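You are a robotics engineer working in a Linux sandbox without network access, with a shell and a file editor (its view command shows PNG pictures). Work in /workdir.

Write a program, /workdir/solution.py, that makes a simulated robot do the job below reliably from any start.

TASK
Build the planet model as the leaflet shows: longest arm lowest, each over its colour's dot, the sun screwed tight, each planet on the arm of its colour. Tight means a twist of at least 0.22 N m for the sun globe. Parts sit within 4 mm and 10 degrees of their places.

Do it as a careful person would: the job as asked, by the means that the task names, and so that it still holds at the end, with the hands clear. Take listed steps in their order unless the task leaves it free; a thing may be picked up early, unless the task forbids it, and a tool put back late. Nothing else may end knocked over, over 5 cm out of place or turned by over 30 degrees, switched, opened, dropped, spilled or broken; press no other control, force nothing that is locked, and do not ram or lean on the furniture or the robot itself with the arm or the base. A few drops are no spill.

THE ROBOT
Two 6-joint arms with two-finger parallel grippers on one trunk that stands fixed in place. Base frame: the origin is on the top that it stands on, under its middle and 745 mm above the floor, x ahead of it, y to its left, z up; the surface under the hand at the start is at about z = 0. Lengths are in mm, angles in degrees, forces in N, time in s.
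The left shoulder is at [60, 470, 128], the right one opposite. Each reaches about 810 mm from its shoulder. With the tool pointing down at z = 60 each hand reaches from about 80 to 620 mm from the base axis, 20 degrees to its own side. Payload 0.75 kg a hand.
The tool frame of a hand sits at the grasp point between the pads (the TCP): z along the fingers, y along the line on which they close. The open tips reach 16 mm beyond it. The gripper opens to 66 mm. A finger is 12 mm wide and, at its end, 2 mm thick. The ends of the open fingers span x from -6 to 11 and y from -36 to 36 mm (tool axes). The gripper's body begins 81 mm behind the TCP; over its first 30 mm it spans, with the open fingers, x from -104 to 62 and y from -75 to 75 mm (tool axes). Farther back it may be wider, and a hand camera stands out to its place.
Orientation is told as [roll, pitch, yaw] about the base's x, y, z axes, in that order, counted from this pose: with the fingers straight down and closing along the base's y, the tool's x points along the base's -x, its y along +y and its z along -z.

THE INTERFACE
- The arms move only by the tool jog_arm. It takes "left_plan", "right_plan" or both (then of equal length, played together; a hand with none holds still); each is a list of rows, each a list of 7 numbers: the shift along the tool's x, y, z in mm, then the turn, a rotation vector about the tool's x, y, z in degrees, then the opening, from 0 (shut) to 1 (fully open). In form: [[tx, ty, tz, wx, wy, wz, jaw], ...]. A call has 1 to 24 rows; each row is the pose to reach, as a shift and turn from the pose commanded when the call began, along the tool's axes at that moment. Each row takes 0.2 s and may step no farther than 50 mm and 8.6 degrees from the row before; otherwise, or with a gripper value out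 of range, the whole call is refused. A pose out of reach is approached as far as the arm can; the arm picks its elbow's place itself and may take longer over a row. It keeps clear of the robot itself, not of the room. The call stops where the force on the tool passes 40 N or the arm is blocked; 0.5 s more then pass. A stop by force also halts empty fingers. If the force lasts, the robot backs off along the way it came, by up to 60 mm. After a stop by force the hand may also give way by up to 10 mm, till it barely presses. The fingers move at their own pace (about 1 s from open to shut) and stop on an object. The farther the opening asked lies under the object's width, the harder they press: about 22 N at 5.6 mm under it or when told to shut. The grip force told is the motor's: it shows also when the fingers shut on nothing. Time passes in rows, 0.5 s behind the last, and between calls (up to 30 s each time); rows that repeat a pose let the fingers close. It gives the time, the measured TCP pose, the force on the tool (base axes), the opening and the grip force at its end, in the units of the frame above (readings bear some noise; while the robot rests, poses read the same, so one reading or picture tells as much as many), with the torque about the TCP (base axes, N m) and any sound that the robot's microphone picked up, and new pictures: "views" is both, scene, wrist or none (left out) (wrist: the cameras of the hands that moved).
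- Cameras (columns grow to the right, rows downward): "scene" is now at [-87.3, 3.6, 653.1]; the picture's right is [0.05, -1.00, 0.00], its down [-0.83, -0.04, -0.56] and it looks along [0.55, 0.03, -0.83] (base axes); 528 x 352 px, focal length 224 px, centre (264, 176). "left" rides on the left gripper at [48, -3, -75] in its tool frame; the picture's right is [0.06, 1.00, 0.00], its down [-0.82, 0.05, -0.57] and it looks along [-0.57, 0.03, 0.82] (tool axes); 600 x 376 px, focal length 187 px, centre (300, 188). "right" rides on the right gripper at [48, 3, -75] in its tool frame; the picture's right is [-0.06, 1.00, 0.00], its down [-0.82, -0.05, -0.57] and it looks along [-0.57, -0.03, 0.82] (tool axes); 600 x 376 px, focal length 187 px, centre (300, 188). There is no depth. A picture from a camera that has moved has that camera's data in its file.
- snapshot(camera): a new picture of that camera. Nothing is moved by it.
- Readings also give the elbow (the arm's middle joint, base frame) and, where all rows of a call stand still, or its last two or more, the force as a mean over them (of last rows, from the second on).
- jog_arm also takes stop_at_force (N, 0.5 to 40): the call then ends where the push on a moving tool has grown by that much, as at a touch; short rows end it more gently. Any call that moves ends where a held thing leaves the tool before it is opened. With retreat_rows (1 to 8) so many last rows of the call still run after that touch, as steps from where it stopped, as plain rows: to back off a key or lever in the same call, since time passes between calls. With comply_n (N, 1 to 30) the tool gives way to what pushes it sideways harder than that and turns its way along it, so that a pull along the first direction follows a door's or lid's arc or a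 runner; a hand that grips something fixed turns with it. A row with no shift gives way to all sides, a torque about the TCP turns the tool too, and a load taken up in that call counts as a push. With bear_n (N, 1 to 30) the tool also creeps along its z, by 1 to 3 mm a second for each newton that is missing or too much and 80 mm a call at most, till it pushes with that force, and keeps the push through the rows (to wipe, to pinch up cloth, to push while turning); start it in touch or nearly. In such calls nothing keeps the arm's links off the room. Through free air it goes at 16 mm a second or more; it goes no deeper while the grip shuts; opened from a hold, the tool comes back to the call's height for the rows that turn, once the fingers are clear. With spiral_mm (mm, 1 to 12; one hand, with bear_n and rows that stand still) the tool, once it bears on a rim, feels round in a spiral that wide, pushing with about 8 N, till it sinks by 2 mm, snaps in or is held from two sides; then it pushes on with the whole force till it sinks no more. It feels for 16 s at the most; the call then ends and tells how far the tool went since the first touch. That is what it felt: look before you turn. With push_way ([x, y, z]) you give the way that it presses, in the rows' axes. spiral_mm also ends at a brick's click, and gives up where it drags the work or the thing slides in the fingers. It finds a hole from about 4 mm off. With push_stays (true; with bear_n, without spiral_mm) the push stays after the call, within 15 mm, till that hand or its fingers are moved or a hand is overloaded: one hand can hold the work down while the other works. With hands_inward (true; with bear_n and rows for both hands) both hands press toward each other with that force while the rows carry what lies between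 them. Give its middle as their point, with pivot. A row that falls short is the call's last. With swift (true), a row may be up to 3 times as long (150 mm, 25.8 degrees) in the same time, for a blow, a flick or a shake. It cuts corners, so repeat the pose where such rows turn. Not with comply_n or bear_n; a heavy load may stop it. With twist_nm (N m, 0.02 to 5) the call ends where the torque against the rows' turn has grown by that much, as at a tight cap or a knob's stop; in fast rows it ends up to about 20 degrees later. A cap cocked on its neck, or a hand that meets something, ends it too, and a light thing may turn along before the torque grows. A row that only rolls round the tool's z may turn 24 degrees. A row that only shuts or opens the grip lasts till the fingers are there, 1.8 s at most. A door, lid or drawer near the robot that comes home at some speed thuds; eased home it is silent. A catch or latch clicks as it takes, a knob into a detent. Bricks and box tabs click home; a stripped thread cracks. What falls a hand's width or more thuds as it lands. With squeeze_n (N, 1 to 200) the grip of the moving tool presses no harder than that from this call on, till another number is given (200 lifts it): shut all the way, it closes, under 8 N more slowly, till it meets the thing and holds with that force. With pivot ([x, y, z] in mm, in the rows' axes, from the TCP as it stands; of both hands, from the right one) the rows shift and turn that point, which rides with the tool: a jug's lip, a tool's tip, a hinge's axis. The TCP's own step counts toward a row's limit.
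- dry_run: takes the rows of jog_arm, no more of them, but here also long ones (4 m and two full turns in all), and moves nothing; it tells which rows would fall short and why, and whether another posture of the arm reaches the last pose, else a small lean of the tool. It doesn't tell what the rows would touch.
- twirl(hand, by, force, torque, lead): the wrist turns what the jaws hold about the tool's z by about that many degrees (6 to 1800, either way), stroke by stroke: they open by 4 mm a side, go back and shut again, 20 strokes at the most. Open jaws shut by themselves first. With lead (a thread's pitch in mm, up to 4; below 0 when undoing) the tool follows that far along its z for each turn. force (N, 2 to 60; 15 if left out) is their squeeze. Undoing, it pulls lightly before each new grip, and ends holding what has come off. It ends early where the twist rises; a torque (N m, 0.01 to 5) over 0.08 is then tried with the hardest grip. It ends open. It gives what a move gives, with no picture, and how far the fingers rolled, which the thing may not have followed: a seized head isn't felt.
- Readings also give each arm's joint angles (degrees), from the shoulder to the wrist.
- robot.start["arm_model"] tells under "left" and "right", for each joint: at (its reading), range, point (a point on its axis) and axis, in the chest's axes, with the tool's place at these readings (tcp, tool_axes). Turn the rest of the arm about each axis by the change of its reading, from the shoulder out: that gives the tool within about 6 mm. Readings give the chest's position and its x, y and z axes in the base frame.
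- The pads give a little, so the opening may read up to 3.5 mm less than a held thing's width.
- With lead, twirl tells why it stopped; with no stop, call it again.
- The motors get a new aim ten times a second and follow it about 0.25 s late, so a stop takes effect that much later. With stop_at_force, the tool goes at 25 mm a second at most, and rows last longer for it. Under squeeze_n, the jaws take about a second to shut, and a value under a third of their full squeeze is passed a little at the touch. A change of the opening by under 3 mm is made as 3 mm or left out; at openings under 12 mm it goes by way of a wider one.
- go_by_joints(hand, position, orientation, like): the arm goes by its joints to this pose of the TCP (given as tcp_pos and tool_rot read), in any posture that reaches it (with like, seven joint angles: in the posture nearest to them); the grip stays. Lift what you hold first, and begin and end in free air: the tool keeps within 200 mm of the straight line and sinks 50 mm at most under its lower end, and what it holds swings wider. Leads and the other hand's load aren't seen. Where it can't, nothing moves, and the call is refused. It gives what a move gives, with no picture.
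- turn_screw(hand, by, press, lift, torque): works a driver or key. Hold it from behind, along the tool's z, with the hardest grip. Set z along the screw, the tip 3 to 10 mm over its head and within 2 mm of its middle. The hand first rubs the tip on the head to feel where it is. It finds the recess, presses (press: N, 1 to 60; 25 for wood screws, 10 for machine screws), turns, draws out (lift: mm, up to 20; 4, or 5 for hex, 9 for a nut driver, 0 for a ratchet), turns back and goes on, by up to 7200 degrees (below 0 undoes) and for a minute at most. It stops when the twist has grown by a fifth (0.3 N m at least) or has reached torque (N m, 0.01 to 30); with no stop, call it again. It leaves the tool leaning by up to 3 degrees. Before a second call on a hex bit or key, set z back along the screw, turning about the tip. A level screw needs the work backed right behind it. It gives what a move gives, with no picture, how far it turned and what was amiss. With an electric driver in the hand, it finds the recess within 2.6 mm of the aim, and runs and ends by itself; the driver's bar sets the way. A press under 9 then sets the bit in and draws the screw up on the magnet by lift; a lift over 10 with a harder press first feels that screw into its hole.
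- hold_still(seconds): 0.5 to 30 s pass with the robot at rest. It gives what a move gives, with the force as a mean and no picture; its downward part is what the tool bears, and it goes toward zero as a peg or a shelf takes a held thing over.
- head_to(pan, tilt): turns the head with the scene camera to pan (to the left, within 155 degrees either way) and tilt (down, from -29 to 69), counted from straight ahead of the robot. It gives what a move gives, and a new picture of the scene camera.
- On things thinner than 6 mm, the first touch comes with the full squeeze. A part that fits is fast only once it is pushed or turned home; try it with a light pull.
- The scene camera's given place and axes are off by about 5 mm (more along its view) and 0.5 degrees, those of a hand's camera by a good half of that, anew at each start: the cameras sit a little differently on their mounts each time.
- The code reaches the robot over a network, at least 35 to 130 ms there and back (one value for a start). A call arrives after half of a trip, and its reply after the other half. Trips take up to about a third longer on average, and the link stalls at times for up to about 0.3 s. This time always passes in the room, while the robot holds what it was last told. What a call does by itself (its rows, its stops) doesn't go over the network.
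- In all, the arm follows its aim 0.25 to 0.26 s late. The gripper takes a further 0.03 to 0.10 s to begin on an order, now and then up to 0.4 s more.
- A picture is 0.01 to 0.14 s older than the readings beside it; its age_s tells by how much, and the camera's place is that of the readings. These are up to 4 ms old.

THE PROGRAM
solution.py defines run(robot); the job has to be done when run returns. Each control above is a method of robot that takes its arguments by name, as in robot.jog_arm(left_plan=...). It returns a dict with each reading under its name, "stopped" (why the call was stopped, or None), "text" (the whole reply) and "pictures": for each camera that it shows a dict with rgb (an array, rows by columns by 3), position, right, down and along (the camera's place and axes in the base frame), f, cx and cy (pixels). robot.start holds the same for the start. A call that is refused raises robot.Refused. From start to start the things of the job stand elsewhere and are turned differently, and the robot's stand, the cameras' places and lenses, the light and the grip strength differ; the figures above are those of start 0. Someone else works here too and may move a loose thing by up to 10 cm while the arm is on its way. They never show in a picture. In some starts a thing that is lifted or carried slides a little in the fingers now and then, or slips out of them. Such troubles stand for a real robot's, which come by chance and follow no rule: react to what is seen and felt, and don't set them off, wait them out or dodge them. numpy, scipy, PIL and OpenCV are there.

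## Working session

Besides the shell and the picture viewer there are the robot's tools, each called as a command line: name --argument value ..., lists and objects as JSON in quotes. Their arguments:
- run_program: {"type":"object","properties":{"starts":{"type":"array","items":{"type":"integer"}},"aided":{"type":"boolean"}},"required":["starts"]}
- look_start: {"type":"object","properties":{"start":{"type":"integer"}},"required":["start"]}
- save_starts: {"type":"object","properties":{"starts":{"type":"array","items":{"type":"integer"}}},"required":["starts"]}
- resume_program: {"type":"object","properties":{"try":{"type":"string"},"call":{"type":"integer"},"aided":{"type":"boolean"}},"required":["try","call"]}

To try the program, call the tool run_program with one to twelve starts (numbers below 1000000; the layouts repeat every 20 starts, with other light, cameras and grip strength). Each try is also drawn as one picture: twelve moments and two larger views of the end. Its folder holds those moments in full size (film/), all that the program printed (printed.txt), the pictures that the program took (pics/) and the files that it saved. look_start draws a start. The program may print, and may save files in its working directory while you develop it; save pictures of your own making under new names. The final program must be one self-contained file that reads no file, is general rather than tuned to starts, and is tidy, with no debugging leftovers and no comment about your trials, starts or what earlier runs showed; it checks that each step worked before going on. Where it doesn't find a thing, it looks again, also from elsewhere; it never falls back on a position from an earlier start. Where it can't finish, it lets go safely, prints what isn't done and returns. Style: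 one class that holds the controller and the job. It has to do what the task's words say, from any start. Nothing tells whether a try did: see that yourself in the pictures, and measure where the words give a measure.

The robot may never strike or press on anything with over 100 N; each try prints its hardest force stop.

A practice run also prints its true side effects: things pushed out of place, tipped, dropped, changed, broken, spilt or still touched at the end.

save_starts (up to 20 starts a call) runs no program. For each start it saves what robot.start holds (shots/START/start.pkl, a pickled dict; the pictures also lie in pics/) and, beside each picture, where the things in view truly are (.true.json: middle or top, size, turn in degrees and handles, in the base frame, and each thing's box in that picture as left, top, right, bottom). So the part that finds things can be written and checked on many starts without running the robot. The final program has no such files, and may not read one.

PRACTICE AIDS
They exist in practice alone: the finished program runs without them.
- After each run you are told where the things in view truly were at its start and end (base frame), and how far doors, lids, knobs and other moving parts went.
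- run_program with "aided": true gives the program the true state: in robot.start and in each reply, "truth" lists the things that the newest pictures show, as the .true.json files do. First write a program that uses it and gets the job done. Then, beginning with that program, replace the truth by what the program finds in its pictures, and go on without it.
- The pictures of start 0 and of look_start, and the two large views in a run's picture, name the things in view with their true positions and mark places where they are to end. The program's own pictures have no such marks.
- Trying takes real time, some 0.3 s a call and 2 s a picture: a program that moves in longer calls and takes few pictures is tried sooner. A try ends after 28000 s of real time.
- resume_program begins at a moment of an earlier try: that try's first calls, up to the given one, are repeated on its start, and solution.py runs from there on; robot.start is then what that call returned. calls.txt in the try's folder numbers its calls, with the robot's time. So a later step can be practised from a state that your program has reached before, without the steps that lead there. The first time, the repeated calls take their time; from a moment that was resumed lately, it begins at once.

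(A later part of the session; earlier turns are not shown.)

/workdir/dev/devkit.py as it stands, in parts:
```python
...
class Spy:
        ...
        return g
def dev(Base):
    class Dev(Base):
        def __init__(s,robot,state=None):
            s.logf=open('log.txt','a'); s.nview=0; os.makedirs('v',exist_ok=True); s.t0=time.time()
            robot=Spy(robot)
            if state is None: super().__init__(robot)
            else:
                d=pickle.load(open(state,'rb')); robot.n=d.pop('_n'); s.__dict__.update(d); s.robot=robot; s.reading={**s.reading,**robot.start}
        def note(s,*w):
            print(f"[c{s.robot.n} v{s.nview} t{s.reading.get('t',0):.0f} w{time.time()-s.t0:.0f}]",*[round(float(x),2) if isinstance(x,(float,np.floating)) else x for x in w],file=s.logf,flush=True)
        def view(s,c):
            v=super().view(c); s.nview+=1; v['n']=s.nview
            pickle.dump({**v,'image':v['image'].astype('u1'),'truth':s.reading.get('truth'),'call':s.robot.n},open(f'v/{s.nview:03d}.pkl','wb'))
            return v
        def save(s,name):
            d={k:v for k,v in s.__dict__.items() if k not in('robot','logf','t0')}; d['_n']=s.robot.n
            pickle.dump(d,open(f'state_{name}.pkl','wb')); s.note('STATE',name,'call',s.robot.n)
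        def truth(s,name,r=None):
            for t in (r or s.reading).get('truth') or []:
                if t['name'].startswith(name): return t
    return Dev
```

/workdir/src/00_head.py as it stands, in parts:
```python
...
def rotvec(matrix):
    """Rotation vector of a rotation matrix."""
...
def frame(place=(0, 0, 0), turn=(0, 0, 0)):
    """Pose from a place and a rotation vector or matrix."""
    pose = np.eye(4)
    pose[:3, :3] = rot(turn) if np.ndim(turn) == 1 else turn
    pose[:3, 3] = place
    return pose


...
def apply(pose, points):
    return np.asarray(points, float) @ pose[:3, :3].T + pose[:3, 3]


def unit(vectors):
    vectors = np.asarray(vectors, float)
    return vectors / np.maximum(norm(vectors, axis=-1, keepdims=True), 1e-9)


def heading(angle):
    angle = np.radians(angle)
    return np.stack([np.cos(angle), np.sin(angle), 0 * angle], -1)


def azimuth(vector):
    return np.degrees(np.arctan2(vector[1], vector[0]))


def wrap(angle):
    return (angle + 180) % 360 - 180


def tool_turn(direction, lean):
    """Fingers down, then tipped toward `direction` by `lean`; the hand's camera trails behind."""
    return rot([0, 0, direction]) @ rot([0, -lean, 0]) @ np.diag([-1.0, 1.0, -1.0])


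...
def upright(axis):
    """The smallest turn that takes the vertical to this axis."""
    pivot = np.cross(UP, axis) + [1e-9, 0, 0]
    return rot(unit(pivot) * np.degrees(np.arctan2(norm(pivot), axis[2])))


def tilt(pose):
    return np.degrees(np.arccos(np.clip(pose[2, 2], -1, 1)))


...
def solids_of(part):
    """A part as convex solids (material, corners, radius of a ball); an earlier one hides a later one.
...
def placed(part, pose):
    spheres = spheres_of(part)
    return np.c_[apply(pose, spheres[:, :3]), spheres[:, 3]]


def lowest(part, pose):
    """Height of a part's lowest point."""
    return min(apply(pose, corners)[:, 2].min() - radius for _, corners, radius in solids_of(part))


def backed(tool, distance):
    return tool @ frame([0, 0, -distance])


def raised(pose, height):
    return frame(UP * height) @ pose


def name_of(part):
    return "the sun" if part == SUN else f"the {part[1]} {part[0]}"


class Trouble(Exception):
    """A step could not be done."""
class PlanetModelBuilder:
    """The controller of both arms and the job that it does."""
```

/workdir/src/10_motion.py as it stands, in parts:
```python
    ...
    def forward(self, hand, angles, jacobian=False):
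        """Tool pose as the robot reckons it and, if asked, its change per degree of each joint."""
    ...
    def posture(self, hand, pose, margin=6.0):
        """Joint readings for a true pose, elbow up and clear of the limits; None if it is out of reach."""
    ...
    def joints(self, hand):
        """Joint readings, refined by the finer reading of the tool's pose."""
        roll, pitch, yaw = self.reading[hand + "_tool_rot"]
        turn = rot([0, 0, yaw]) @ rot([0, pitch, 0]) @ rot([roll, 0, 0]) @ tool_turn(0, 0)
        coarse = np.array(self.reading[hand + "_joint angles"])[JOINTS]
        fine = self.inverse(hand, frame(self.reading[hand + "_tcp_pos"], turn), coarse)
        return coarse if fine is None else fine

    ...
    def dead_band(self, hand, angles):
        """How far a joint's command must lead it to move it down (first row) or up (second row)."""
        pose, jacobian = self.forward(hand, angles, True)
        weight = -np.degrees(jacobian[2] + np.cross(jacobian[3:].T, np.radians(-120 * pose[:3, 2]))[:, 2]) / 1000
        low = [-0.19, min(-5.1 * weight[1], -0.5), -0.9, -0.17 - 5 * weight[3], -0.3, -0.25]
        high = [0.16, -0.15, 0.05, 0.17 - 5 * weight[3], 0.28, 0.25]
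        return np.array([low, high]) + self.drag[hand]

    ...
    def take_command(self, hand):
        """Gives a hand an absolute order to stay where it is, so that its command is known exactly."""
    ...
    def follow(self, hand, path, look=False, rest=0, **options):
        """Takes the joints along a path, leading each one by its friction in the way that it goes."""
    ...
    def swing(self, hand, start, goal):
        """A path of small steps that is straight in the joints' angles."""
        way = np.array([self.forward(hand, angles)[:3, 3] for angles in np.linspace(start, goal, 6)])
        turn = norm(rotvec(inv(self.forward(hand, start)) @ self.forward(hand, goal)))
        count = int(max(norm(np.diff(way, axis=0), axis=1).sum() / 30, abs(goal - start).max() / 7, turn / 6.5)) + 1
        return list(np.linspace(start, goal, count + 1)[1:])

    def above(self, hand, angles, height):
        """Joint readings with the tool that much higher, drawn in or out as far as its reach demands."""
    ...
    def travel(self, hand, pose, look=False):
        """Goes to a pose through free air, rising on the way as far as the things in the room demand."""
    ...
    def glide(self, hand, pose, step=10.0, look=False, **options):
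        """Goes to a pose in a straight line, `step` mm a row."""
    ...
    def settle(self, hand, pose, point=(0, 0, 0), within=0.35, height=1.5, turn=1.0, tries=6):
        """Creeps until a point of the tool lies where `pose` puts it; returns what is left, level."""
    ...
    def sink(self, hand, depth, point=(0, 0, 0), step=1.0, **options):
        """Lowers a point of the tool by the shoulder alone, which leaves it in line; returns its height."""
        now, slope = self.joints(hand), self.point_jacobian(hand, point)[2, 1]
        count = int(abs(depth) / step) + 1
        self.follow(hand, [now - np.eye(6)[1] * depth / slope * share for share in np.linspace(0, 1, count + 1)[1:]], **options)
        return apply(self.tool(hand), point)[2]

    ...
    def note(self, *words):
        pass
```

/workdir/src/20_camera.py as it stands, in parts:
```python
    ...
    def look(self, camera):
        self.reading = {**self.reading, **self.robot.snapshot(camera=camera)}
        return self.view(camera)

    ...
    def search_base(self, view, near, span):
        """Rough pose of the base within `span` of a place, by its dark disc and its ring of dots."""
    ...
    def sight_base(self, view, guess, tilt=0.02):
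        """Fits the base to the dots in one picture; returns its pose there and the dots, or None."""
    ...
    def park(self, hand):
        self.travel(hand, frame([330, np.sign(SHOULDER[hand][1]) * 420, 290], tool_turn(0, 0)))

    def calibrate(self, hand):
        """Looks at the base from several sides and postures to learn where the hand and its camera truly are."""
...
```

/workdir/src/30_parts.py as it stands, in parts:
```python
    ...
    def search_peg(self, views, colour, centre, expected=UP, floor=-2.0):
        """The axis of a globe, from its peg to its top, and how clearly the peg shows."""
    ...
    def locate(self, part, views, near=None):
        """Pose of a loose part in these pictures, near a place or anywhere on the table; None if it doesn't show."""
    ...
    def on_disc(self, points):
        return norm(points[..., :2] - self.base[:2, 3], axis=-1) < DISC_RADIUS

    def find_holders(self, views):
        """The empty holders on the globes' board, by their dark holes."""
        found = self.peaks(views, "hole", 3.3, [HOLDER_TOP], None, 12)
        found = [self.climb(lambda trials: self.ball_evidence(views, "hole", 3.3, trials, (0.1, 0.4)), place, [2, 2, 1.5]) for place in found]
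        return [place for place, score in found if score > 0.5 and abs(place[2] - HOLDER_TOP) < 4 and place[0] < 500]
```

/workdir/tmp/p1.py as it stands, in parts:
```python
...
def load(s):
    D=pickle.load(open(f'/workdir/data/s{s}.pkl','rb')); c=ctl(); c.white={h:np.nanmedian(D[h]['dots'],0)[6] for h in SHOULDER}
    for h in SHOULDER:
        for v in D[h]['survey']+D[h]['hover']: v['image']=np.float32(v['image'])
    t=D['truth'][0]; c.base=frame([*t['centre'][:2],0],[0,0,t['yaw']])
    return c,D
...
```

```bash
cd /workdir; cat > src/40_plan.py <<'E'
    # ------------------------------------------------------------------ room to move

    def obstacles(self, *skipped):
        """All that stands in the room as spheres (x, y, z, radius)."""
        poses = {**self.loose, **{part: self.base @ pose for part, pose in self.mounted.items()}, BASE: self.base}
        carried = [part for part, _ in self.held.values()]
        spheres = [placed(part, pose) for part, pose in poses.items() if part not in carried and part not in skipped]
        spheres.append([[x, y, z, 7.5] for x, y, _ in self.holders for z in (11, 16)] + [[0, 0, z, 55] for z in range(0, 600, 40)]
                       + [[x, y, z, 40] for x, y, _ in SHOULDER.values() for z in (40, 90)])
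        return np.vstack(spheres)

    def floor(self, points, level):
        """Height of the ground: a given level, the base's disc, the arms' foot plates, or the slope of the leaflet."""
        plates = np.hypot(points[:, 0] - SHOULDER["left"][0], abs(points[:, 1]) - SHOULDER["left"][1]) < 98
        disc = self.on_disc(points) & all(part != BASE for part, _ in self.held.values())
        return np.maximum.reduce([np.full(len(points), level), 12.0 * plates, DISC_TOP * disc, np.minimum(1.5 * (points[:, 0] - 522), 270)])

    def gripper_room(self, tool, opening, obstacles, ground=BOARD_TOP):
        """Smallest gap between the gripper and the room; the gripper's body is counted 5 mm larger than it is."""
        boxes = GRIPPER.copy()
        boxes[:4, :, 1] += opening / 2
        local = (obstacles[:, None, :3] - tool[:3, 3]) @ tool[:3, :3]
        local[..., 1] = abs(local[..., 1])
        gaps = norm(np.maximum(np.maximum(boxes[:, 0] - local, local - boxes[:, 1]), 0), axis=2) - obstacles[:, 3:]
        corners = np.stack([boxes[:, [x, y, z], [0, 1, 2]] * [1, side, 1] for x, y, z in np.ndindex(2, 2, 2) for side in (-1, 1)], 1)
        corners = apply(tool, corners)
        fingers, body = corners[:4].reshape(-1, 3), corners[4:].reshape(-1, 3)
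        return min(gaps[:, :4].min(), gaps[:, 4:].min() - 5, (body[:, 2] - self.floor(body, BOARD_TOP + 5)).min() - 5,
                   (fingers[:, 2] - self.floor(fingers, ground)).min())

    @staticmethod
    def gap(spheres, obstacles):
        return (norm(spheres[:, None, :3] - obstacles[:, :3], axis=2) - spheres[:, 3:] - obstacles[:, 3]).min()

    def room(self, hand, tool, obstacles):
        """Smallest gap between a hand, with what it carries, and the room."""
        room = self.gripper_room(tool, self.reading[hand + "_gripper_width"], obstacles, HOLDER_TOP)
        if hand not in self.held:
            return room
        spheres = placed(self.held[hand][0], tool @ self.held[hand][1])
        return min(room, self.gap(spheres, obstacles), (spheres[:, 2] - spheres[:, 3] - self.floor(spheres[:, :3], HOLDER_TOP)).min())

    def permitted(self, hand, tool, opening):
        """Whether a pose is in reach and, close to the robot's own body, whether the robot would go there."""
        angles = self.posture(hand, tool)
        if angles is None or min(norm(tool[:2, 3] - SHOULDER[hand][:2]), norm(tool[:2, 3])) > 215:
            return angles is not None
        origin = inv(self.forward(hand, self.command[hand]))
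        steps = [origin @ self.forward(hand, way) for way in (self.above(hand, angles, 90), angles + self.dead_band(hand, angles).mean(0))]
        plan = [[*map(float, step[:3, 3]), *map(float, rotvec(step)), opening / 66] for step in steps]
        return "row 2" not in self.robot.dry_run(**{hand + "_plan": plan})["text"]

    @staticmethod
    def roll_of(hand, tool):
        """Roughly how far the wrist is rolled from its middle."""
        return abs(wrap(azimuth(-tool[:3, 0] + tool[:3, 2] * tool[2, 0]) - azimuth(tool[:3, 3] - SHOULDER[hand])))

    # ------------------------------------------------------------------ planning grips

    def ground_under(self, part, pose):
        return float(np.clip(lowest(part, pose), 0, DISC_TOP))

    def grips(self, part, pose):
        """Ways to take a part: (cost, tool pose, width of what is gripped, whether it could be mounted from that grip)."""
        kind, colour = part
        tip = frame([0, 0, -16])
        if kind == "base":
            top = DISC_TOP + STACK_PITCH * sum(other[0] == "arm" for other in self.mounted)
            height, width = ((self.mounted[SUN][2, 3] - 9, 2 * GLOBES["sun"]) if SUN in self.mounted
                             else (max(top + 2.5, 70), 12 if top < 95 else 8))
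            return [(0.1 * abs(lean), pose @ frame(UP * height, tool_turn(way, lean)) @ tip, width, True)
                    for way in range(30, 360, 60) for lean in (0, -15, 15, 30, 45)]
        if kind == "arm":
            reach, height = ARMS[colour]
            depth = 4.0 if colour == "purple" else 2.8
            hub = [(0.3 * abs(lean) + 0.04 * abs(way), pose @ frame(UP * (depth + abs(lean) / 12), tool_turn(way, lean)) @ tip, HUB_FLATS, True)
                   for way in (-30, 30, -150, 150) for lean in (0, -10, 10, -20, 20)]
            cup = [(20 + 0.05 * abs(lean) + 0.02 * abs(abs(way) - 90), pose @ frame([reach, 0, height - 6], tool_turn(way, lean)) @ frame([0, 0, -14]),
                    2 * CUP_RADIUS, False) for way in range(-150, 181, 30) for lean in (0, -20, 20, -40, 40, -50, 50, -60, 60)]
            return hub + cup
        radius, start = GLOBES[colour], azimuth(pose[:3, 2]) if tilt(pose) > 1 else 0
        width, beyond = 2 * (RING_RADIUS if colour == "yellow" else radius), min(0.45 * radius + 1, 9)
        tools = [frame(pose[:3, 3], tool_turn(start + way, lean)) @ frame([0, 0, beyond - 16])
                 for way in range(0, 360, 15) for lean in range(-36, 49, 6)]
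        grips = []
        for tool in tools:
            axis = pose[:3, 2] @ tool[:3, :3]
            slant = np.degrees(np.arctan2(-axis[0], -axis[2]))
            slant = -slant
            if colour == "sun":
                grips.append((0.1 * abs(slant), tool, width, abs(slant) < 1 and abs(axis[1]) < 0.02))
            elif abs(axis[1]) < 0.15 or colour != "yellow":
                grips.append((0.1 * abs(slant - 0.7 * radius - 18) + 20 * abs(axis[1]), tool, width, self.peg_shows(colour, axis)))
        return [grip for grip in grips if abs(pose[:3, 2] @ grip[1][:3, 1]) < 0.5 or tilt(pose) > 100]

    @staticmethod
    def peg_shows(colour, axis):
        """Whether the hand's camera sees the peg of a held globe whose axis points this way in the tool's frame."""
        return abs(axis[1]) < 0.3 and 3 + 1.3 * GLOBES[colour] < np.degrees(np.arctan2(axis[0], -axis[2])) < 62

    def picks(self, hand, part, direct):
        """Grips that the hand can take now, the best first: (tool pose, width, opening)."""
        pose = self.base if part == BASE else self.loose[part]
        obstacles, ground, options = self.obstacles(part), self.ground_under(part, pose), []
        own = placed(part, pose)
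        for cost, tool, width, mountable in self.grips(part, pose):
            if mountable != direct or tool[2, 2] > -0.6:
                continue
            cost += 0.02 * self.roll_of(hand, tool) + sum(
                12 for other, failed in self.failed_grips if other == part and norm(rotvec(inv(failed) @ tool)) < 25)
            for spare in (16, 10, 6):
                opening = min(width + spare, 66)
                room = min(self.gripper_room(tool, opening, obstacles, ground - 1) + 0.0, self.gripper_room(tool, opening, own, -50) + 2)
                if room > 1.5:
                    room = min(self.gripper_room(backed(tool, back), opening, obstacles, -50) for back in (0, 22, 45))
                    options += [(cost + 0.4 * (16 - spare) + max(0, 10 - room), tool, width, opening)] * int(room > 1.5)
        for _, tool, width, opening in sorted(options, key=lambda option: option[0])[:150]:
            if self.posture(hand, backed(tool, 45)) is not None and self.permitted(hand, tool, opening):
                yield tool, width, opening

    def seat_of(self, part):
        """Where a part belongs, in the base's frame."""
        kind, colour = part
        if kind == "arm":
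            return frame(UP * (DISC_TOP + STACK_PITCH * list(ARMS).index(colour)), [0, 0, DOTS[colour][0]])
        if part == SUN:
            return frame(UP * (DISC_TOP + STACK_PITCH * len(ARMS) + NECK_LENGTH + GLOBES["sun"]))
        reach, height = ARMS[colour]
        arm = self.mounted.get(("arm", colour), self.seat_of(("arm", colour)))
        return frame(apply(arm, [reach, 0, height]) + UP * GLOBES[colour])

    def mounting(self, hand, part, grip, width):
        """The best pose of a part in its seat, for a part that is held like this; None if there is none."""
        seat, obstacles, options = self.base @ self.seat_of(part), self.obstacles(part), []
        rise = POST_TOP + 12 - seat[2, 3] if part[0] == "arm" else 30
        for yaw in [0] if part[0] == "arm" else range(0, 360, 10):
            pose = seat @ frame(turn=[0, 0, yaw])
            tool = pose @ inv(grip)
            opening = min(width + 8, 66)
            room = min(self.gripper_room(way, opening, obstacles, DISC_TOP) for way in (tool, backed(tool, 25), raised(tool, rise)))
            if room > 3 or part[0] == "arm":
                options.append((0.04 * self.roll_of(hand, tool) + max(0, 15 - room), pose, tool))
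        for _, pose, tool in sorted(options, key=lambda option: option[0]):
            if self.posture(hand, raised(tool, rise), 4.0) is not None and self.permitted(hand, tool, width):
                return pose
        return None

    def resting(self, hand, part, grip, width):
        """A free place on the table where a part that is held like this can be put down; None if there is none."""
        obstacles, options = self.obstacles(part), []
        spots = np.array([[x, y, 0, 0] for x in range(130, 460, 20) for y in range(-560, 570, 20)], float)
        away = norm(spots[:, :2] - SHOULDER[hand][:2], axis=1)
        spots = spots[(away > 230) & (away < 480) & (norm(spots[:, :2] - self.base[:2, 3], axis=1) > DISC_RADIUS + 45)]
        free = (norm(spots[:, None, :2] - obstacles[:, :2], axis=2) - obstacles[:, 3]).min(1)
        slants = (0, 45, 60) if part in PLANETS else (0,)
        for spot in spots[np.argsort(-free)[:60:3], :3]:
            for yaw in range(0, 360, 30):
                for slant in slants:
                    across_fingers = upright(grip[:3, 2]).T @ unit(np.cross(grip[:3, 2], [1, 0, 0]))
                    turn = rot([0, 0, yaw]) @ rot(across_fingers * slant) @ upright(grip[:3, 2]).T @ grip[:3, :3]
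                    turn = rot([0, 0, yaw]) if part[0] == "arm" else turn
                    pose = frame(spot + UP * (4 - lowest(part, frame(turn=turn))), turn)
                    tool = pose @ inv(grip)
                    room = self.gap(placed(part, pose), obstacles)
                    if room > 15 and tool[2, 2] < -0.5 and self.gripper_room(tool, min(width + 12, 66), obstacles, 3) > 0.5:
                        options.append((0.03 * self.roll_of(hand, tool) + 0.3 * max(0, 60 - room) + 0.1 * slant, pose, tool))
        for _, pose, tool in sorted(options, key=lambda option: option[0])[:200]:
            hub_near = part[0] != "arm" or abs(wrap(azimuth(pose[:3, 0]) - azimuth(pose[:3, 3] - SHOULDER[hand]))) < 130
            if hub_near and placed(part, pose)[:, 0].max() < 490 and self.posture(hand, raised(tool, 60)) is not None \
                    and self.permitted(hand, tool, width):
                return pose
        return None

    def plan_pick(self, hand, part, direct):
        """A grip from which the part can be mounted (direct) or at least be put down in a better way; or None."""
        tried = []
        for tool, width, opening in self.picks(hand, part, direct):
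            grip = inv(tool) @ self.loose[part]
            likeness = grip[:3, :3] if part[0] == "arm" else grip[:3, 2]
            if any(abs(likeness - other).max() < 0.02 for other in tried):
                continue
            if (self.mounting if direct else self.resting)(hand, part, grip, width) is not None:
                return tool, width, opening
            tried.append(likeness)
            if len(tried) > 12:
                break
        return None

    def good_stands(self):
        """Poses for the base from which both hands can work on it, the best first."""
        loose = np.vstack([placed(part, pose) for part, pose in self.loose.items()] + [[[x, y, z, 25] for x, y, z in self.holders + [(0, 0, 0)]]])
        globes = np.vstack([placed(part, pose) for part, pose in self.loose.items() if part[0] == "globe"] + [[[0, 0, 0, 90]]])
        arms = np.array([heading(DOTS[colour][0]) * reach * share for colour, (reach, _) in ARMS.items() for share in (0.7, 1)])
        options = []
        for x, y, yaw in np.mgrid[220:311:10, -50:51:10, 0:360:15].reshape(3, -1).T:
            pose = frame([x, y, 0], [0, 0, yaw])
            spans = [norm(pose[:2, 3] - shoulder[:2]) for shoulder in SHOULDER.values()]
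            rim = (norm(loose[:, :2] - [x, y], axis=1) - loose[:, 3]).min() - DISC_RADIUS
            tips = apply(pose, arms)[:, :2]
            beside = (norm(tips[:, None] - globes[:, :2], axis=2) - globes[:, 3]).min()
            cost = (max(0, spans[0] - 505) + 1.5 * max(0, spans[1] - 500) + max(0, 35 - rim) + 20 * max(0, 8 - rim)
                    + 0.5 * max(0, 70 - beside) + 0.3 * max(0, norm(tips - SHOULDER["right"][:2], axis=1).max() - 600)
                    + 0.01 * abs(wrap(yaw - azimuth(self.base[:3, 0]))))
            options.append((cost, pose))
        return [pose for _, pose in sorted(options, key=lambda option: option[0])[:60]]

E
cat > src/50_job.py <<'E'
    # ------------------------------------------------------------------ looking around

    def survey(self, hand):
        """Pictures of the hand's side of the table."""
        side, views = np.sign(SHOULDER[hand][1]), []
        for x, y in ((400, 400), (400, 190), (270, 190), (140, 190), (170, 360), (270, 400)):
            for lean in (0, 15, 30):
                pose = frame([x, side * y, 220], tool_turn(0, lean))
                if self.posture(hand, pose) is not None:
                    views.append(self.travel(hand, pose, look=True))
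                    break
        return views

    def take_stock(self, hand, parts):
        """Looks over a hand's side of the table for these parts."""
        self.grip(hand, 66)
        views = self.survey(hand)
        for part in parts:
            pose = self.locate(part, views)
            if pose is not None:
                self.loose[part] = pose
        self.park(hand)
        return views

    def aimed_at(self, hand, place, direction, slant, distance):
        """A reachable pose from which the hand's camera sees a place between the fingers, or None."""
        for tip in (0, 10, -10, 20, 30):
            for farther in (0, 30, 60):
                turn = tool_turn(direction, slant + tip - 24)
                sight = UP * np.cos(np.radians(slant + tip)) - heading(direction) * np.sin(np.radians(slant + tip))
                pose = frame(place + sight * (distance + farther) - turn @ self.mount[hand][:3, 3], turn)
                if self.room(hand, pose, self.obstacles()) > 20 and self.permitted(hand, pose, 66):
                    return pose
        return None

    def look_at(self, hand, place, turns=(45, -45), slant=28, distance=175):
        """Pictures of a place from several sides."""
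        outward, views = azimuth(place - SHOULDER[hand]), []
        for turn in turns:
            poses = (self.aimed_at(hand, place, outward + turn * share, slant, distance) for share in (1, 0.6, 0.2, 1.6))
            pose = next((pose for pose in poses if pose is not None), None)
            if pose is not None:
                views.append(self.travel(hand, pose, look=True))
        return views

    def hand_for(self, place):
        return min(SHOULDER, key=lambda hand: norm(place[:2] - SHOULDER[hand][:2]))

    def use(self, hand):
        """Clears the way for a hand by parking the other one."""
        other = next(name for name in SHOULDER if name != hand)
        if abs(self.tool(other)[1, 3]) < 400 or self.tool(other)[2, 3] < 250:
            self.park(other)
        return hand

    def inspect(self, part):
        """Looks closely at a loose part, searching for it if it isn't where it was; returns the hand and its pictures."""
        usual = "left" if part[0] == "arm" else "right"
        for search in (None, usual, next(hand for hand in SHOULDER if hand != usual)):
            if search:
                self.loose.pop(part, None)
                self.take_stock(self.use(search), [other for other in PARTS if other not in self.mounted
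                                                   and (other == part or (other[0] == "arm") == (search == "left"))])
            if part in self.loose:
                place = self.loose[part][:3, 3]
                hand = self.use(usual if norm(place[:2] - SHOULDER[usual][:2]) < 640 else self.hand_for(place))
                self.grip(hand, 66)
                views = self.look_at(hand, place)
                pose = self.locate(part, views, place) if views else None
                if pose is not None:
                    self.loose[part] = pose
                    return hand, views
        raise Trouble(f"{name_of(part)} is nowhere to be seen")

    def find_base(self):
        """Rough pose of the base, from the head's camera."""
        for pan, pitch in ((0, 56), (20, 62), (-20, 62), (0, 69), (0, 45)):
            self.reading = {**self.reading, **self.robot.head_to(pan=pan, tilt=pitch)}
            base = self.search_base(self.view("scene"), [310, 20], 230)
            if base is not None:
                self.base = base
                return
        raise Trouble("the base is nowhere to be seen")

    def update_base(self, view):
        """Measures the base in a hand's picture; returns how far it was from where it was thought to be."""
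        seen = self.sight_base(view, self.base, 0.5)
        if seen is None or len(seen[1]) < 4:
            rough = self.search_base(view, self.base[:3, 3], 140)
            again = None if rough is None else self.sight_base(view, rough, 0.5)
            seen = again if again and (seen is None or len(again[1]) > len(seen[1])) else seen
        if seen is None:
            raise Trouble("the base's dots don't show")
        moved, self.base = norm(seen[0][:2, 3] - self.base[:2, 3]), seen[0]
        self.note("base", len(seen[1]), self.base[:3, 3], azimuth(self.base[:3, 0]), tilt(self.base))
        return moved

    def look_at_base(self, hand):
        for turn in (0, 50, -50):
            try:
                for view in self.look_at(hand, self.base[:3, 3] + UP * DISC_TOP, [turn], 20, 250):
                    self.update_base(view)
                    return view
            except Trouble:
                self.park(hand)
                self.find_base()
        raise Trouble("the base can't be measured")

    # ------------------------------------------------------------------ taking and putting down

    def close_on(self, hand, part, pose, tool, width):
        """Moves in from just before a grip, closes the fingers and checks that they hold the part."""
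        grip = inv(tool) @ pose
        self.glide(hand, backed(tool, 22), 12)
        self.settle(hand, backed(tool, 22), (0, 0, 12), 0.7, 3.0, 2.0, 3)
        self.glide(hand, tool, 6, rest=1)
        short = (inv(self.tool(hand)) @ tool)[2, 3]
        if short < 4:
            self.settle(hand, tool, (0, 0, 12), 0.5, 0.8, 1.5, 3)
            short = (inv(self.tool(hand)) @ tool)[2, 3]
        self.note("at grip", (inv(self.tool(hand)) @ tool)[:3, 3])
        self.failed_grips.append((part, tool))
        if short > 2.5:
            raise Trouble(f"the fingers can't get down to {name_of(part)}")
        grip = inv(self.tool(hand)) @ pose
        reached = self.grip(hand, 0)
        self.note("gripped", part, reached, width, self.reading[hand + "_grasp_force"])
        if not -4.0 < reached - width < 4.5:
            raise Trouble(f"the fingers missed {name_of(part)}")
        self.failed_grips.pop()
        self.held[hand] = (part, frame([0, -grip[1, 3], 0]) @ grip if part[0] == "globe" else grip)

    def pick(self, hand, part, views, tool, width, opening):
        """Takes a loose part and lifts it."""
        before = self.loose[part]
        self.travel(hand, backed(tool, 45))
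        views = views + [self.look(hand)]
        near, support = self.fit(views[-1:], solids_of(part), before, [3, 3, 1, 2, 2, 2], (5, 3, 2))
        if support < 0.25 or norm(near[:3, 3] - before[:3, 3]) > 6:
            raise Trouble(f"{name_of(part)} is no longer where it was")
        turning = [1.5, 1.5, 1.5] if part[0] == "arm" else [0.01] * 3
        pose = self.fit(views + views[-1:], solids_of(part)[:1 if part[0] == "globe" and part[1] != "yellow" else None],
                        before, [2, 2, 2, *turning], (2, 1.5))[0]
        self.note("pick", part, before[:3, 3], near[:3, 3], pose[:3, 3], support, tilt(pose))
        self.loose[part] = pose
        self.grip(hand, opening)
        self.close_on(hand, part, pose, pose @ inv(before) @ tool, width)
        if part in PLANETS and abs(pose[2, 3] - GLOBES[part[1]] - HOLDER_TOP) < 4:
            self.holders.append(pose[:3, 3])
        self.glide(hand, raised(self.tool(hand), 16), 4)
        self.follow(hand, self.swing(hand, self.joints(hand), self.above(hand, self.joints(hand), 40)), rest=1)
        self.see_held(hand, self.look(hand))

    def see_held(self, hand, view):
        """Measures how the hand holds its part; returns whether a globe's peg showed."""
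        part, grip = self.held[hand]
        solids, pose, shows = solids_of(part), view["tool"] @ grip, False
        if part[0] == "arm":
            fits = [self.fit([view], solids, view["tool"] @ frame(grip[:3, 3], [0, slip, 0]) @ frame(turn=grip[:3, :3]),
                             [3, 3, 3, 4, 4, 3], (6, 4, 2.5, 1.5, 1.5)) for slip in (0, -8, 8)]
            pose, support = max(fits, key=lambda fit: fit[1])
        else:
            pose, support = self.fit([view], solids[:3 if part[1] == "yellow" else 1], pose,
                                     [4, 4, 4] + [6 if part[1] == "yellow" else 0.01] * 2 + [0.01], (8, 5, 3, 1.5, 1.5))
            if part != SUN:
                axis, clear = self.search_peg([view], part[1], pose[:3, 3], pose[:3, 2], -np.inf)
                shows = clear > 1.0
                self.note("held peg", axis @ view["tool"][:3, :3], clear)
                if shows:
                    pose, support = self.fit([view], solids, frame(pose[:3, 3], upright(axis)), [2, 2, 2, 6, 6, 0.01], (3, 2, 1.5, 1.5))
        grip = inv(view["tool"]) @ pose
        self.note("held", part, grip[:3, 3], grip[:3, 2], azimuth(grip[:3, 0]), support, self.reading[hand + "_gripper_width"])
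        if support < 0.25 or self.reading[hand + "_gripper_width"] < 4:
            raise Trouble(f"{name_of(part)} isn't in the fingers")
        self.held[hand] = (part, grip)
        return shows

    def let_go(self, hand, spare=10):
        """Opens the fingers a little and draws the hand back along them."""
        self.held.pop(hand, None)
        self.grip(hand, self.reading[hand + "_gripper_width"] + spare)
        for distance in (40, 25, 12):
            if self.posture(hand, backed(self.tool(hand), distance), 1.0) is not None:
                self.glide(hand, backed(self.tool(hand), distance), 7)
                break

    def put_down(self, hand):
        """Lays the held part on a free place of the table."""
        part, grip = self.held[hand]
        pose = self.resting(hand, part, grip, self.reading[hand + "_gripper_width"])
        if pose is None:
            raise Trouble(f"there is no place to put {name_of(part)} down")
        tool = pose @ inv(grip)
        self.travel(hand, raised(tool, 45))
        self.glide(hand, raised(tool, 9), 8, rest=1)
        for level in (1.5, -7):
            self.glide(hand, raised(tool, level), 2, rest=1)
            if self.tool(hand)[2, 3] - tool[2, 3] > level + 1.8:
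                break
        self.loose[part] = self.tool(hand) @ grip
        self.note("put down", part, self.loose[part][:3, 3], tilt(self.loose[part]))
        self.glide(hand, raised(self.tool(hand), 0.3), 2)
        self.let_go(hand, 12)

    def move_base(self):
        """Carries the base to a place where both hands can work on it."""
        hands = sorted(SHOULDER, key=lambda hand: norm(self.base[:2, 3] - SHOULDER[hand][:2]))
        for hand in hands:
            self.grip(self.use(hand), 66)
            self.look_at_base(hand)
            options = list(self.picks(hand, BASE, True))
            for stand in self.good_stands():
                for tool, width, opening in options:
                    goal = stand @ inv(self.base) @ tool
                    turn = wrap(azimuth(stand[:3, 0]) - azimuth(self.base[:3, 0]))
                    way = [frame(self.base[:3, 3] * (1 - share) + stand[:3, 3] * share + UP * 22, rot([0, 0, turn * share]) @ self.base[:3, :3])
                           @ inv(self.base) @ tool for share in np.linspace(0, 1, 7)]
                    angles = [self.posture(hand, pose, 4.0) for pose in way + [backed(goal, 40)]]
                    if all(each is not None for each in angles) and abs(np.diff(angles, axis=0)).max() < 60:
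                        return self.carry_base(hand, tool, width, opening, way)
        raise Trouble("the base is out of reach")

    def carry_base(self, hand, tool, width, opening, way):
        before = self.base
        self.travel(hand, backed(tool, 45))
        if self.update_base(self.look(hand)) > 8:
            raise Trouble("the base has been moved")
        self.grip(hand, opening)
        self.close_on(hand, BASE, self.base, self.base @ inv(before) @ tool, width)
        grip = self.held[hand][1]
        path = [self.posture(hand, pose, 1.0) for pose in way]
        self.follow(hand, list(np.linspace(self.joints(hand), path[0], 6)[1:]))
        self.follow(hand, [angles for start, end in zip(path, path[1:]) for angles in np.linspace(start, end, 5)[1:]], rest=2)
        self.note("base carried", (self.tool(hand) @ grip)[:3, 3])
        self.follow(hand, list(np.linspace(path[-1], self.posture(hand, raised(way[-1], -22), 0.0), 8)[1:]), rest=2)
        self.base = self.tool(hand) @ grip
        self.let_go(hand, 16)
        self.grip(hand, 66)
        self.look_at_base(hand)

E
python3 - <<'E'
p='/workdir/src/40_plan.py'; s=open(p).read()
s=s.replace("""            slant = np.degrees(np.arctan2(-axis[0], -axis[2]))
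            slant = -slant
""","""            slant = np.degrees(np.arctan2(axis[0], -axis[2]))
""").replace("ground - 1) + 0.0,","ground - 1),")
open(p,'w').write(s)
E
python3 - <<'E'
import sys; sys.path.insert(0,'/workdir/dev')
from lib import *
T=tool_turn(0,30); print(UP@T)
E
```

```text
[-0.5   0.   -0.87]
```

```bash
cd /workdir; python3 - <<'E'
p='/workdir/src/40_plan.py'; s=open(p).read()
s=s.replace("np.arctan2(axis[0], -axis[2])","np.arctan2(-axis[0], -axis[2])")
open(p,'w').write(s)
p='/workdir/src/50_job.py'; s=open(p).read()
s=s.replace("""        seen = self.sight_base(view, self.base, 0.5)
""","""        seen = self.sight_base(view, frame(self.base[:3, 3] * [1, 1, 0], [0, 0, azimuth(self.base[:3, 0])]), 0.5)
""")
open(p,'w').write(s)
E
cat > src/60_mount.py <<'E'
    # ------------------------------------------------------------------ mounting

    def hub_at(self, hand, height):
        """The tool's pose with the held arm's hub on the post's axis at this height."""
        part, grip = self.held[hand]
        return self.base @ frame(UP * height, [0, 0, DOTS[part[1]][0]]) @ inv(grip)

    def held_pose(self, hand):
        """The held part's pose in the base's frame."""
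        return inv(self.base) @ self.tool(hand) @ self.held[hand][1]

    def aim_at_post(self, hand):
        view = self.look(hand)
        moved = self.update_base(view)
        self.see_held(hand, view)
        self.note("aim", self.held_pose(hand)[:3, 3], rotvec(inv(self.seat_of(self.held[hand][0])) @ self.held_pose(hand)))
        return moved

    def mount_arm(self, hand):
        """Threads the held arm onto the post and takes it down to its seat."""
        part = self.held[hand][0]
        seat = self.seat_of(part)[2, 3]
        self.travel(hand, self.hub_at(hand, POST_TOP + 14))
        if self.aim_at_post(hand) > 12:
            raise Trouble("the base has been moved")
        for attempt in range(6):
            hub = self.held[hand][1][:3, 3]
            if self.held_pose(hand)[2, 3] > POST_TOP:
                self.glide(hand, self.hub_at(hand, POST_TOP + 4), 4)
                self.settle(hand, self.hub_at(hand, POST_TOP + 4), hub, 0.6)
                self.sink(hand, self.held_pose(hand)[2, 3] - HEX_TOP - 7, hub, 2.0)
                self.aim_at_post(hand)
            left = self.settle(hand, self.hub_at(hand, HEX_TOP + 7), hub, 0.3, turn=0.7)
            self.note("settled", left, self.held_pose(hand)[:3, 3])
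            depth = max(seat + 1, HEX_TOP - 6)
            self.sink(hand, self.held_pose(hand)[2, 3] - depth, hub, 1.5)
            self.aim_at_post(hand)
            if self.held_pose(hand)[2, 3] < HEX_TOP - 2.5:
                break
            self.sink(hand, self.held_pose(hand)[2, 3] - HEX_TOP - 7, hub, 2.0)
            self.aim_at_post(hand)
        else:
            raise Trouble(f"{name_of(part)} doesn't go onto the post")
        line = frame(self.held_pose(hand)[:3, 3] * [1, 1, 0])
        for push in (0, 2, 5):
            self.glide(hand, self.base @ line @ inv(self.base) @ self.hub_at(hand, seat - push), 4, rest=1)
            self.note("down", self.held_pose(hand)[:3, 3] - [0, 0, seat], self.reading[hand + "_force"])
            if self.held_pose(hand)[2, 3] > seat - push + 1.5 and self.held_pose(hand)[2, 3] < seat + 2.5:
                break
        if self.held_pose(hand)[2, 3] > seat + 3:
            raise Trouble(f"{name_of(part)} sticks on the post")
        self.glide(hand, self.tool(hand), 2)
        self.let_go(hand)
        self.mounted[part] = self.seat_of(part)
        view = self.look(hand)
        pose, support = self.fit([view], solids_of(part), self.base @ self.seat_of(part), [1, 1, 3, 1, 1, 3])
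        self.note("mounted", part, (inv(self.base @ self.seat_of(part)) @ pose)[:3, 3], rotvec(inv(self.base @ self.seat_of(part)) @ pose), support)

    def get_ready(self):
        for hand in SHOULDER:
            self.take_command(hand)
        self.base = frame([310, 20, 0])
        for hand in SHOULDER:
            self.park(hand)
        self.find_base()
        for hand in SHOULDER:
            self.calibrate(hand)
            views = self.take_stock(hand, [part for part in PARTS if (part[0] == "arm") == (hand == "left")])
        known = np.vstack([placed(part, pose) for part, pose in self.loose.items()])
        self.holders = [place for place in self.find_holders(views) if self.gap(np.array([[*place, 4]]), known) > 0]

    def fetch(self, part):
        hand, views = self.inspect(part)
        plan = self.plan_pick(hand, part, True) or self.plan_pick(hand, part, False)
        if plan is None:
            raise Trouble(f"there is no way to take {name_of(part)}")
        self.pick(hand, part, views, *plan)
        return hand
E
cat > solution.py <<'E'
import sys; sys.path.insert(0,'/workdir/dev')
import devkit; ns,_=devkit.load(); globals().update(ns)
def run(robot):
    c=devkit.dev(PlanetModelBuilder)(robot)
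    c.get_ready(); c.save('ready')
    c.move_base(); c.save('base')
    for part in PARTS[:3]:
        h=c.fetch(part); c.save('held_'+part[1]); c.mount_arm(h); c.save('arm_'+part[1])
E
cat > tmp/t1.py <<'E'
import sys; sys.path.insert(0,'/workdir/tmp')
from p1 import *
# offline planning check
for s in map(int,sys.argv[1:]):
    c,D=load(s); st=pickle.load(open(f'/workdir/shots/{s}/start.pkl','rb'))
    class R:
        start=st
        def dry_run(**k): return {'text':'ok'}
    w,b=c.white,c.base; c=PlanetModelBuilder(R); c.white,c.base=w,b
    for p in PARTS:
        P=c.locate(p,D['left' if p[0]=='arm' else 'right']['survey'])
        if P is None: print('none',p)
        else: c.loose[p]=P
    known=np.vstack([placed(part, pose) for part, pose in c.loose.items()])
    c.holders=[pl for pl in c.find_holders(D['right']['survey']) if c.gap(np.array([[*pl,4]]),known)>0]
    t0=time.time(); c.base=c.good_stands()[0]; o=[f'base {c.base[:2,3]} {azimuth(c.base[:3,0]):.0f} {time.time()-t0:.1f}s']
    for p in PARTS:
        if p not in c.loose: continue
        h='left' if p[0]=='arm' else 'right'; t0=time.time(); k=''
        pl=c.plan_pick(h,p,True)
        if pl is None: k='*'; pl=c.plan_pick(h,p,False)
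        o.append(f"{p[1][:3]}{k} "+('FAIL' if pl is None else f"{azimuth(-pl[0][:3,0]):.0f}/{np.degrees(np.arcsin(-pl[0][2,0])):.0f}")+(f" t{tilt(c.loose[p]):.0f}" if tilt(c.loose[p])>5 else '')+(f" {time.time()-t0:.0f}s" if time.time()-t0>2 else ''))
        c.mounted[p]=c.seat_of(p); del c.loose[p]
    print(s,' | '.join(o))
E
python3 tmp/t1.py 0 10 12 13 19
```

```text
0 base [230.   0.] -75 0.2s | pur -29/0 | tea 31/0 | yel -29/0 | ora -29/0 | red -150/-1 | blu -150/0 | whi -149/0 | gre -150/-2 | sun 15/-0 | gre 60/30 | whi 60/24 | blu 30/24 | red 60/24 | ora 45/30 | yel 30/30 | tea 4/-36 t66 | pur 75/30
10 base [230.   0.] -75 0.2s | pur -29/0 | tea* FAIL t88 | yel -149/-0 | ora -29/0 | red -149/-0 | blu -149/0 | whi -149/-0 | gre -149/0 | sun -0/-0 | gre -60/30 | whi 30/24 | blu -0/24 | red -30/24 | ora 15/30 | yel 15/30 | tea 75/24 | pur 30/30
12 base [230.   0.] -75 0.2s | pur -30/-0 | tea -29/-0 | yel 30/-0 | ora -29/-0 | red -68/-7 t7 | blu -151/0 | whi -150/0 | gre -149/-1 | sun* FAIL t88 | gre -90/48 | whi 30/24 | blu* FAIL t151 3s | red 45/24 | ora 30/30 | yel 30/30 | tea 45/24 | pur 30/30
13 base [230.   0.] 150 0.2s | pur 27/-0 | tea 27/0 | yel -33/-0 | ora -33/0 | red -153/-1 | blu -9/0 | whi -153/-1 | gre -153/-1 | sun 15/-0 | gre 60/18 | whi 60/24 | blu 30/24 | red 60/24 | ora 30/30 | yel* -28/-30 t47 2s | tea -0/24 | pur 30/30
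19 base [230.   0.] 135 0.2s | pur 31/0 | tea 31/1 | yel -29/0 | ora -29/0 | red -149/-0 | blu -149/-0 | whi -150/-1 | gre -149/-1 | sun* FAIL t106 | gre 90/24 | whi* -86/12 t83 2s | blu 30/24 | red 60/24 | ora 45/30 | yel 45/30 | tea 60/30 | pur 30/30
```

run_program --starts '[0,5]'

```text
start 0: the program crashed; ended at 124 s after 40 calls; force stops 0; side effects: none; picture: runs/015_start0/film.png
truly, at the start (base frame, mm): planet model base middle [354.0, 97.0, 60.0], turned -38.0 degrees; purple planet arm middle [302.0, 352.0, 55.0], turned 1.0 degrees; neptune globe middle [364.0, -173.0, 27.0], turned 107.0 degrees; teal planet arm middle [292.0, 468.0, 50.0], turned 1.0 degrees; uranus globe middle [183.0, -440.0, 10.0], turned -36.0 degrees; yellow planet arm middle [286.0, 294.0, 44.0], turned 1.0 degrees; saturn globe middle [340.0, -265.0, 33.0], turned 180.0 degrees; orange planet arm middle [277.0, 410.0, 39.0], turned 1.0 degrees; jupiter globe middle [422.0, -147.0, 34.0], turned 142.0 degrees; red planet arm middle [443.0, 412.0, 33.0], turned -179.0 degrees; mars globe middle [255.0, -298.0, 23.0], turned -67.0 degrees; blue planet arm middle [451.0, 296.0, 28.0], turned -179.0 degrees; earth globe middle [340.0, -345.0, 27.0], turned 180.0 degrees; white planet arm middle [455.0, 470.0, 22.0], turned -179.0 degrees; venus globe middle [191.0, -185.0, 25.0], turned 175.0 degrees; grey planet arm middle [463.0, 354.0, 17.0], turned -179.0 degrees
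truly, at the end (base frame, mm): planet model base middle [354.0, 97.0, 60.0], turned -38.0 degrees; purple planet arm middle [302.0, 352.0, 55.0], turned 1.0 degrees; neptune globe middle [364.0, -173.0, 27.0], turned 107.0 degrees; teal planet arm middle [292.0, 468.0, 50.0], turned 1.0 degrees; uranus globe middle [183.0, -440.0, 10.0], turned -36.0 degrees; yellow planet arm middle [286.0, 294.0, 44.0], turned 1.0 degrees; saturn globe middle [340.0, -265.0, 33.0], turned 180.0 degrees; orange planet arm middle [277.0, 410.0, 39.0], turned 1.0 degrees; jupiter globe middle [422.0, -147.0, 34.0], turned 142.0 degrees; red planet arm middle [443.0, 412.0, 33.0], turned -179.0 degrees; mars globe middle [255.0, -298.0, 23.0], turned -67.0 degrees; blue planet arm middle [451.0, 296.0, 28.0], turned -179.0 degrees; earth globe middle [340.0, -345.0, 27.0], turned 180.0 degrees; white planet arm middle [455.0, 470.0, 22.0], turned -179.0 degrees; venus globe middle [191.0, -185.0, 25.0], turned 175.0 degrees; grey planet arm middle [463.0, 354.0, 17.0], turned -179.0 degrees
Traceback (most recent call last):
  File "solution.py", line 6, in run
    c.move_base(); c.save('base')
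    ~~~~~~~~~~~^^
  File "built", line 1338, in move_base
  File "built", line 1025, in picks
  File "built", line 983, in ground_under
  File "built", line 186, in lowest
  File "built", line 149, in solids_of
KeyError: 'dark'

start 5: the program crashed; ended at 129 s after 40 calls; force stops 0; side effects: none; picture: runs/015_start5/film.png
truly, at the start (base frame, mm): planet model base middle [266.0, 121.0, 60.0], turned -116.0 degrees; purple planet arm middle [277.0, 426.0, 55.0], turned -2.0 degrees; neptune globe middle [440.0, -215.0, 29.0], turned 180.0 degrees; teal planet arm middle [274.0, 542.0, 50.0], turned -2.0 degrees; uranus globe middle [146.0, -215.0, 20.0], turned -24.0 degrees; yellow planet arm middle [258.0, 369.0, 44.0], turned -2.0 degrees; saturn globe middle [340.0, -215.0, 33.0], turned 180.0 degrees; orange planet arm middle [255.0, 485.0, 39.0], turned -2.0 degrees; jupiter globe middle [428.0, -86.0, 26.0], turned -2.0 degrees; red planet arm middle [421.0, 478.0, 33.0], turned 178.0 degrees; mars globe middle [144.0, -293.0, 15.0], turned -41.0 degrees; blue planet arm middle [395.0, 361.0, 28.0], turned -19.0 degrees; earth globe middle [340.0, -295.0, 27.0], turned 180.0 degrees; white planet arm middle [437.0, 535.0, 22.0], turned 178.0 degrees; venus globe middle [215.0, -314.0, 25.0], turned -129.0 degrees; grey planet arm middle [438.0, 419.0, 17.0], turned 178.0 degrees
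truly, at the end (base frame, mm): planet model base middle [266.0, 121.0, 60.0], turned -116.0 degrees; purple planet arm middle [277.0, 426.0, 55.0], turned -2.0 degrees; neptune globe middle [440.0, -215.0, 29.0], turned 180.0 degrees; teal planet arm middle [274.0, 542.0, 50.0], turned -2.0 degrees; uranus globe middle [146.0, -215.0, 20.0], turned -24.0 degrees; yellow planet arm middle [258.0, 369.0, 44.0], turned -2.0 degrees; saturn globe middle [340.0, -215.0, 33.0], turned 180.0 degrees; orange planet arm middle [255.0, 485.0, 39.0], turned -2.0 degrees; jupiter globe middle [428.0, -86.0, 26.0], turned -2.0 degrees; red planet arm middle [421.0, 478.0, 33.0], turned 178.0 degrees; mars globe middle [144.0, -293.0, 15.0], turned -41.0 degrees; blue planet arm middle [395.0, 361.0, 28.0], turned -19.0 degrees; earth globe middle [340.0, -295.0, 27.0], turned 180.0 degrees; white planet arm middle [437.0, 535.0, 22.0], turned 178.0 degrees; venus globe middle [215.0, -314.0, 25.0], turned -129.0 degrees; grey planet arm middle [438.0, 419.0, 17.0], turned 178.0 degrees
Traceback (most recent call last):
  File "solution.py", line 6, in run
    c.move_base(); c.save('base')
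    ~~~~~~~~~~~^^
  File "built", line 1338, in move_base
  File "built", line 1025, in picks
  File "built", line 983, in ground_under
  File "built", line 186, in lowest
  File "built", line 149, in solids_of
KeyError: 'dark'
```

```bash
cd /workdir; wc -l src/*; cut -c1-170 runs/015_start0/log.txt | grep -v sighting; python3 - <<'E'
p='/workdir/src/40_plan.py'; s=open(p).read()
s=s.replace("return float(np.clip(lowest(part, pose), 0, DISC_TOP))","return DISC_TOP if part == BASE else float(np.clip(lowest(part, pose), 0, DISC_TOP))")
open(p,'w').write(s)
p='/workdir/dev/devkit.py'; s=open(p).read()
s=s.replace("""            if state is None: super""","""            if state is None and robot.start['t']>0: state=find_state(robot.start)
            if state is None: super""")
s=s.replace("""s.note('STATE',name,'call',s.robot.n)""","""s.note('STATE',name,'call',s.robot.n)
            print(name,s.reading['t'],*s.reading['left_joint angles'],*s.reading['right_joint angles'],file=open('states.txt','a'))""")
s=s.replace("def dev(Base):","""def find_state(r):
    me=np.r_[r['t'],r['left_joint angles'],r['right_joint angles']]; best=(1e9,None)
    for f in sorted(glob.glob('/workdir/runs/*/states.txt')):
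        for l in open(f):
            w=l.split(); d=abs(np.array(w[1:],float)-me).sum()
            if d<=best[0]: best=(d,f.replace('states.txt',f'state_{w[0]}.pkl'))
    print('resumed',best); return best[1]
def dev(Base):""")
open(p,'w').write(s)
import pickle
for r in ('015_start0','015_start5'):
    d=pickle.load(open(f'/workdir/runs/{r}/state_ready.pkl','rb')); R=d['reading']
    print('ready',R['t'],*R['left_joint angles'],*R['right_joint angles'],file=open(f'/workdir/runs/{r}/states.txt','w')); print(d['_n'])
E
cat > solution.py <<'E'
import sys; sys.path.insert(0,'/workdir/dev')
import devkit; ns,_=devkit.load(); globals().update(ns)
def run(robot):
    c=devkit.dev(PlanetModelBuilder)(robot)
    if not c.loose: c.get_ready(); c.save('ready')
    if not hasattr(c,'moved'): c.move_base(); c.moved=1; c.save('base')
    for part in PARTS[:3]:
        if part in c.mounted: continue
        if not c.held: c.fetch(part); c.save('held_'+part[1])
        c.mount_arm('left'); c.save('arm_'+part[1])
E
```

```text
  207 src/00_head.py
  256 src/10_motion.py
  212 src/20_camera.py
  247 src/30_parts.py
  205 src/40_plan.py
  240 src/50_job.py
   78 src/60_mount.py
 1445 total
[c20 v15 t55 w45] located ('arm', 'purple') 0.93 0.88 [223.79 353.37   7.83] 0.18
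[c20 v15 t55 w46] located ('arm', 'teal') 0.92 0.82 [223.47 469.92   7.2 ] 0.26
[c20 v15 t55 w47] located ('arm', 'yellow') 0.94 0.88 [223.96 295.2    8.06] 0.21
[c20 v15 t55 w47] located ('arm', 'orange') 0.92 0.93 [223.63 411.59   7.22] 0.37
[c20 v15 t55 w48] located ('arm', 'red') 0.8 0.72 [484.34 412.09   8.94] 1.14
[c20 v15 t55 w49] located ('arm', 'blue') 0.71 0.38 [485.07 296.09   8.59] 0.44
[c20 v15 t55 w50] located ('arm', 'white') 0.83 0.76 [483.52 470.45   8.91] 0.59
[c20 v15 t55 w50] located ('arm', 'grey') 0.72 0.57 [484.72 354.16   8.92] 2.38
[c37 v29 t112 w91] peg sun [0.11 0.1  0.99] 0.51 22.35
[c37 v29 t112 w91] located ('globe', 'sun') 0.82 0.72 [ 439.24 -347.17   46.05] 0.0
[c37 v29 t112 w91] peg grey [0.6  0.11 0.79] 1.47 9.13
[c37 v29 t112 w91] located ('globe', 'grey') 0.71 0.52 [ 505.63 -157.02   16.98] 36.37
[c37 v29 t112 w92] peg white [-0.02  0.09  1.  ] 0.26 18.48
[c37 v29 t112 w92] located ('globe', 'white') 0.89 0.86 [ 192.83 -185.05   29.48] 0.0
[c37 v29 t112 w92] peg blue [ 0.14 -0.33  0.93] 0.39 22.0
[c37 v29 t112 w92] located ('globe', 'blue') 0.85 0.72 [ 339.81 -345.32   33.4 ] 0.0
[c37 v29 t112 w93] peg red [-0.08 -0.01  1.  ] 0.0 18.97
[c37 v29 t112 w93] located ('globe', 'red') 0.83 0.7 [ 255.48 -299.02   27.87] 0.0
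[c37 v29 t112 w93] peg orange [0.04 0.12 0.99] 0.14 21.2
[c37 v29 t112 w93] located ('globe', 'orange') 0.88 0.78 [ 423.78 -149.3    40.7 ] 0.0
[c37 v29 t112 w94] peg yellow [-0.19  0.05  0.98] 0.0 23.19
[c37 v29 t112 w94] located ('globe', 'yellow') 0.95 0.93 [ 340.27 -266.05   39.59] 0.0
[c37 v29 t112 w94] peg teal [ 0.96 -0.02  0.28] 2.74 -1.27
[c37 v29 t112 w94] located ('globe', 'teal') 0.94 0.88 [ 187.52 -438.98   12.49] 66.05
[c37 v29 t112 w95] peg purple [-0.03  0.03  1.  ] 0.08 20.09
[c37 v29 t112 w95] located ('globe', 'purple') 0.95 0.93 [ 365.55 -174.29   33.49] 0.0
[c38 v29 t119 w99] STATE ready call 38
[c40 v30 t124 w102] base 8 [348.27  98.32   0.36] -38.14 0.11
38
38
```

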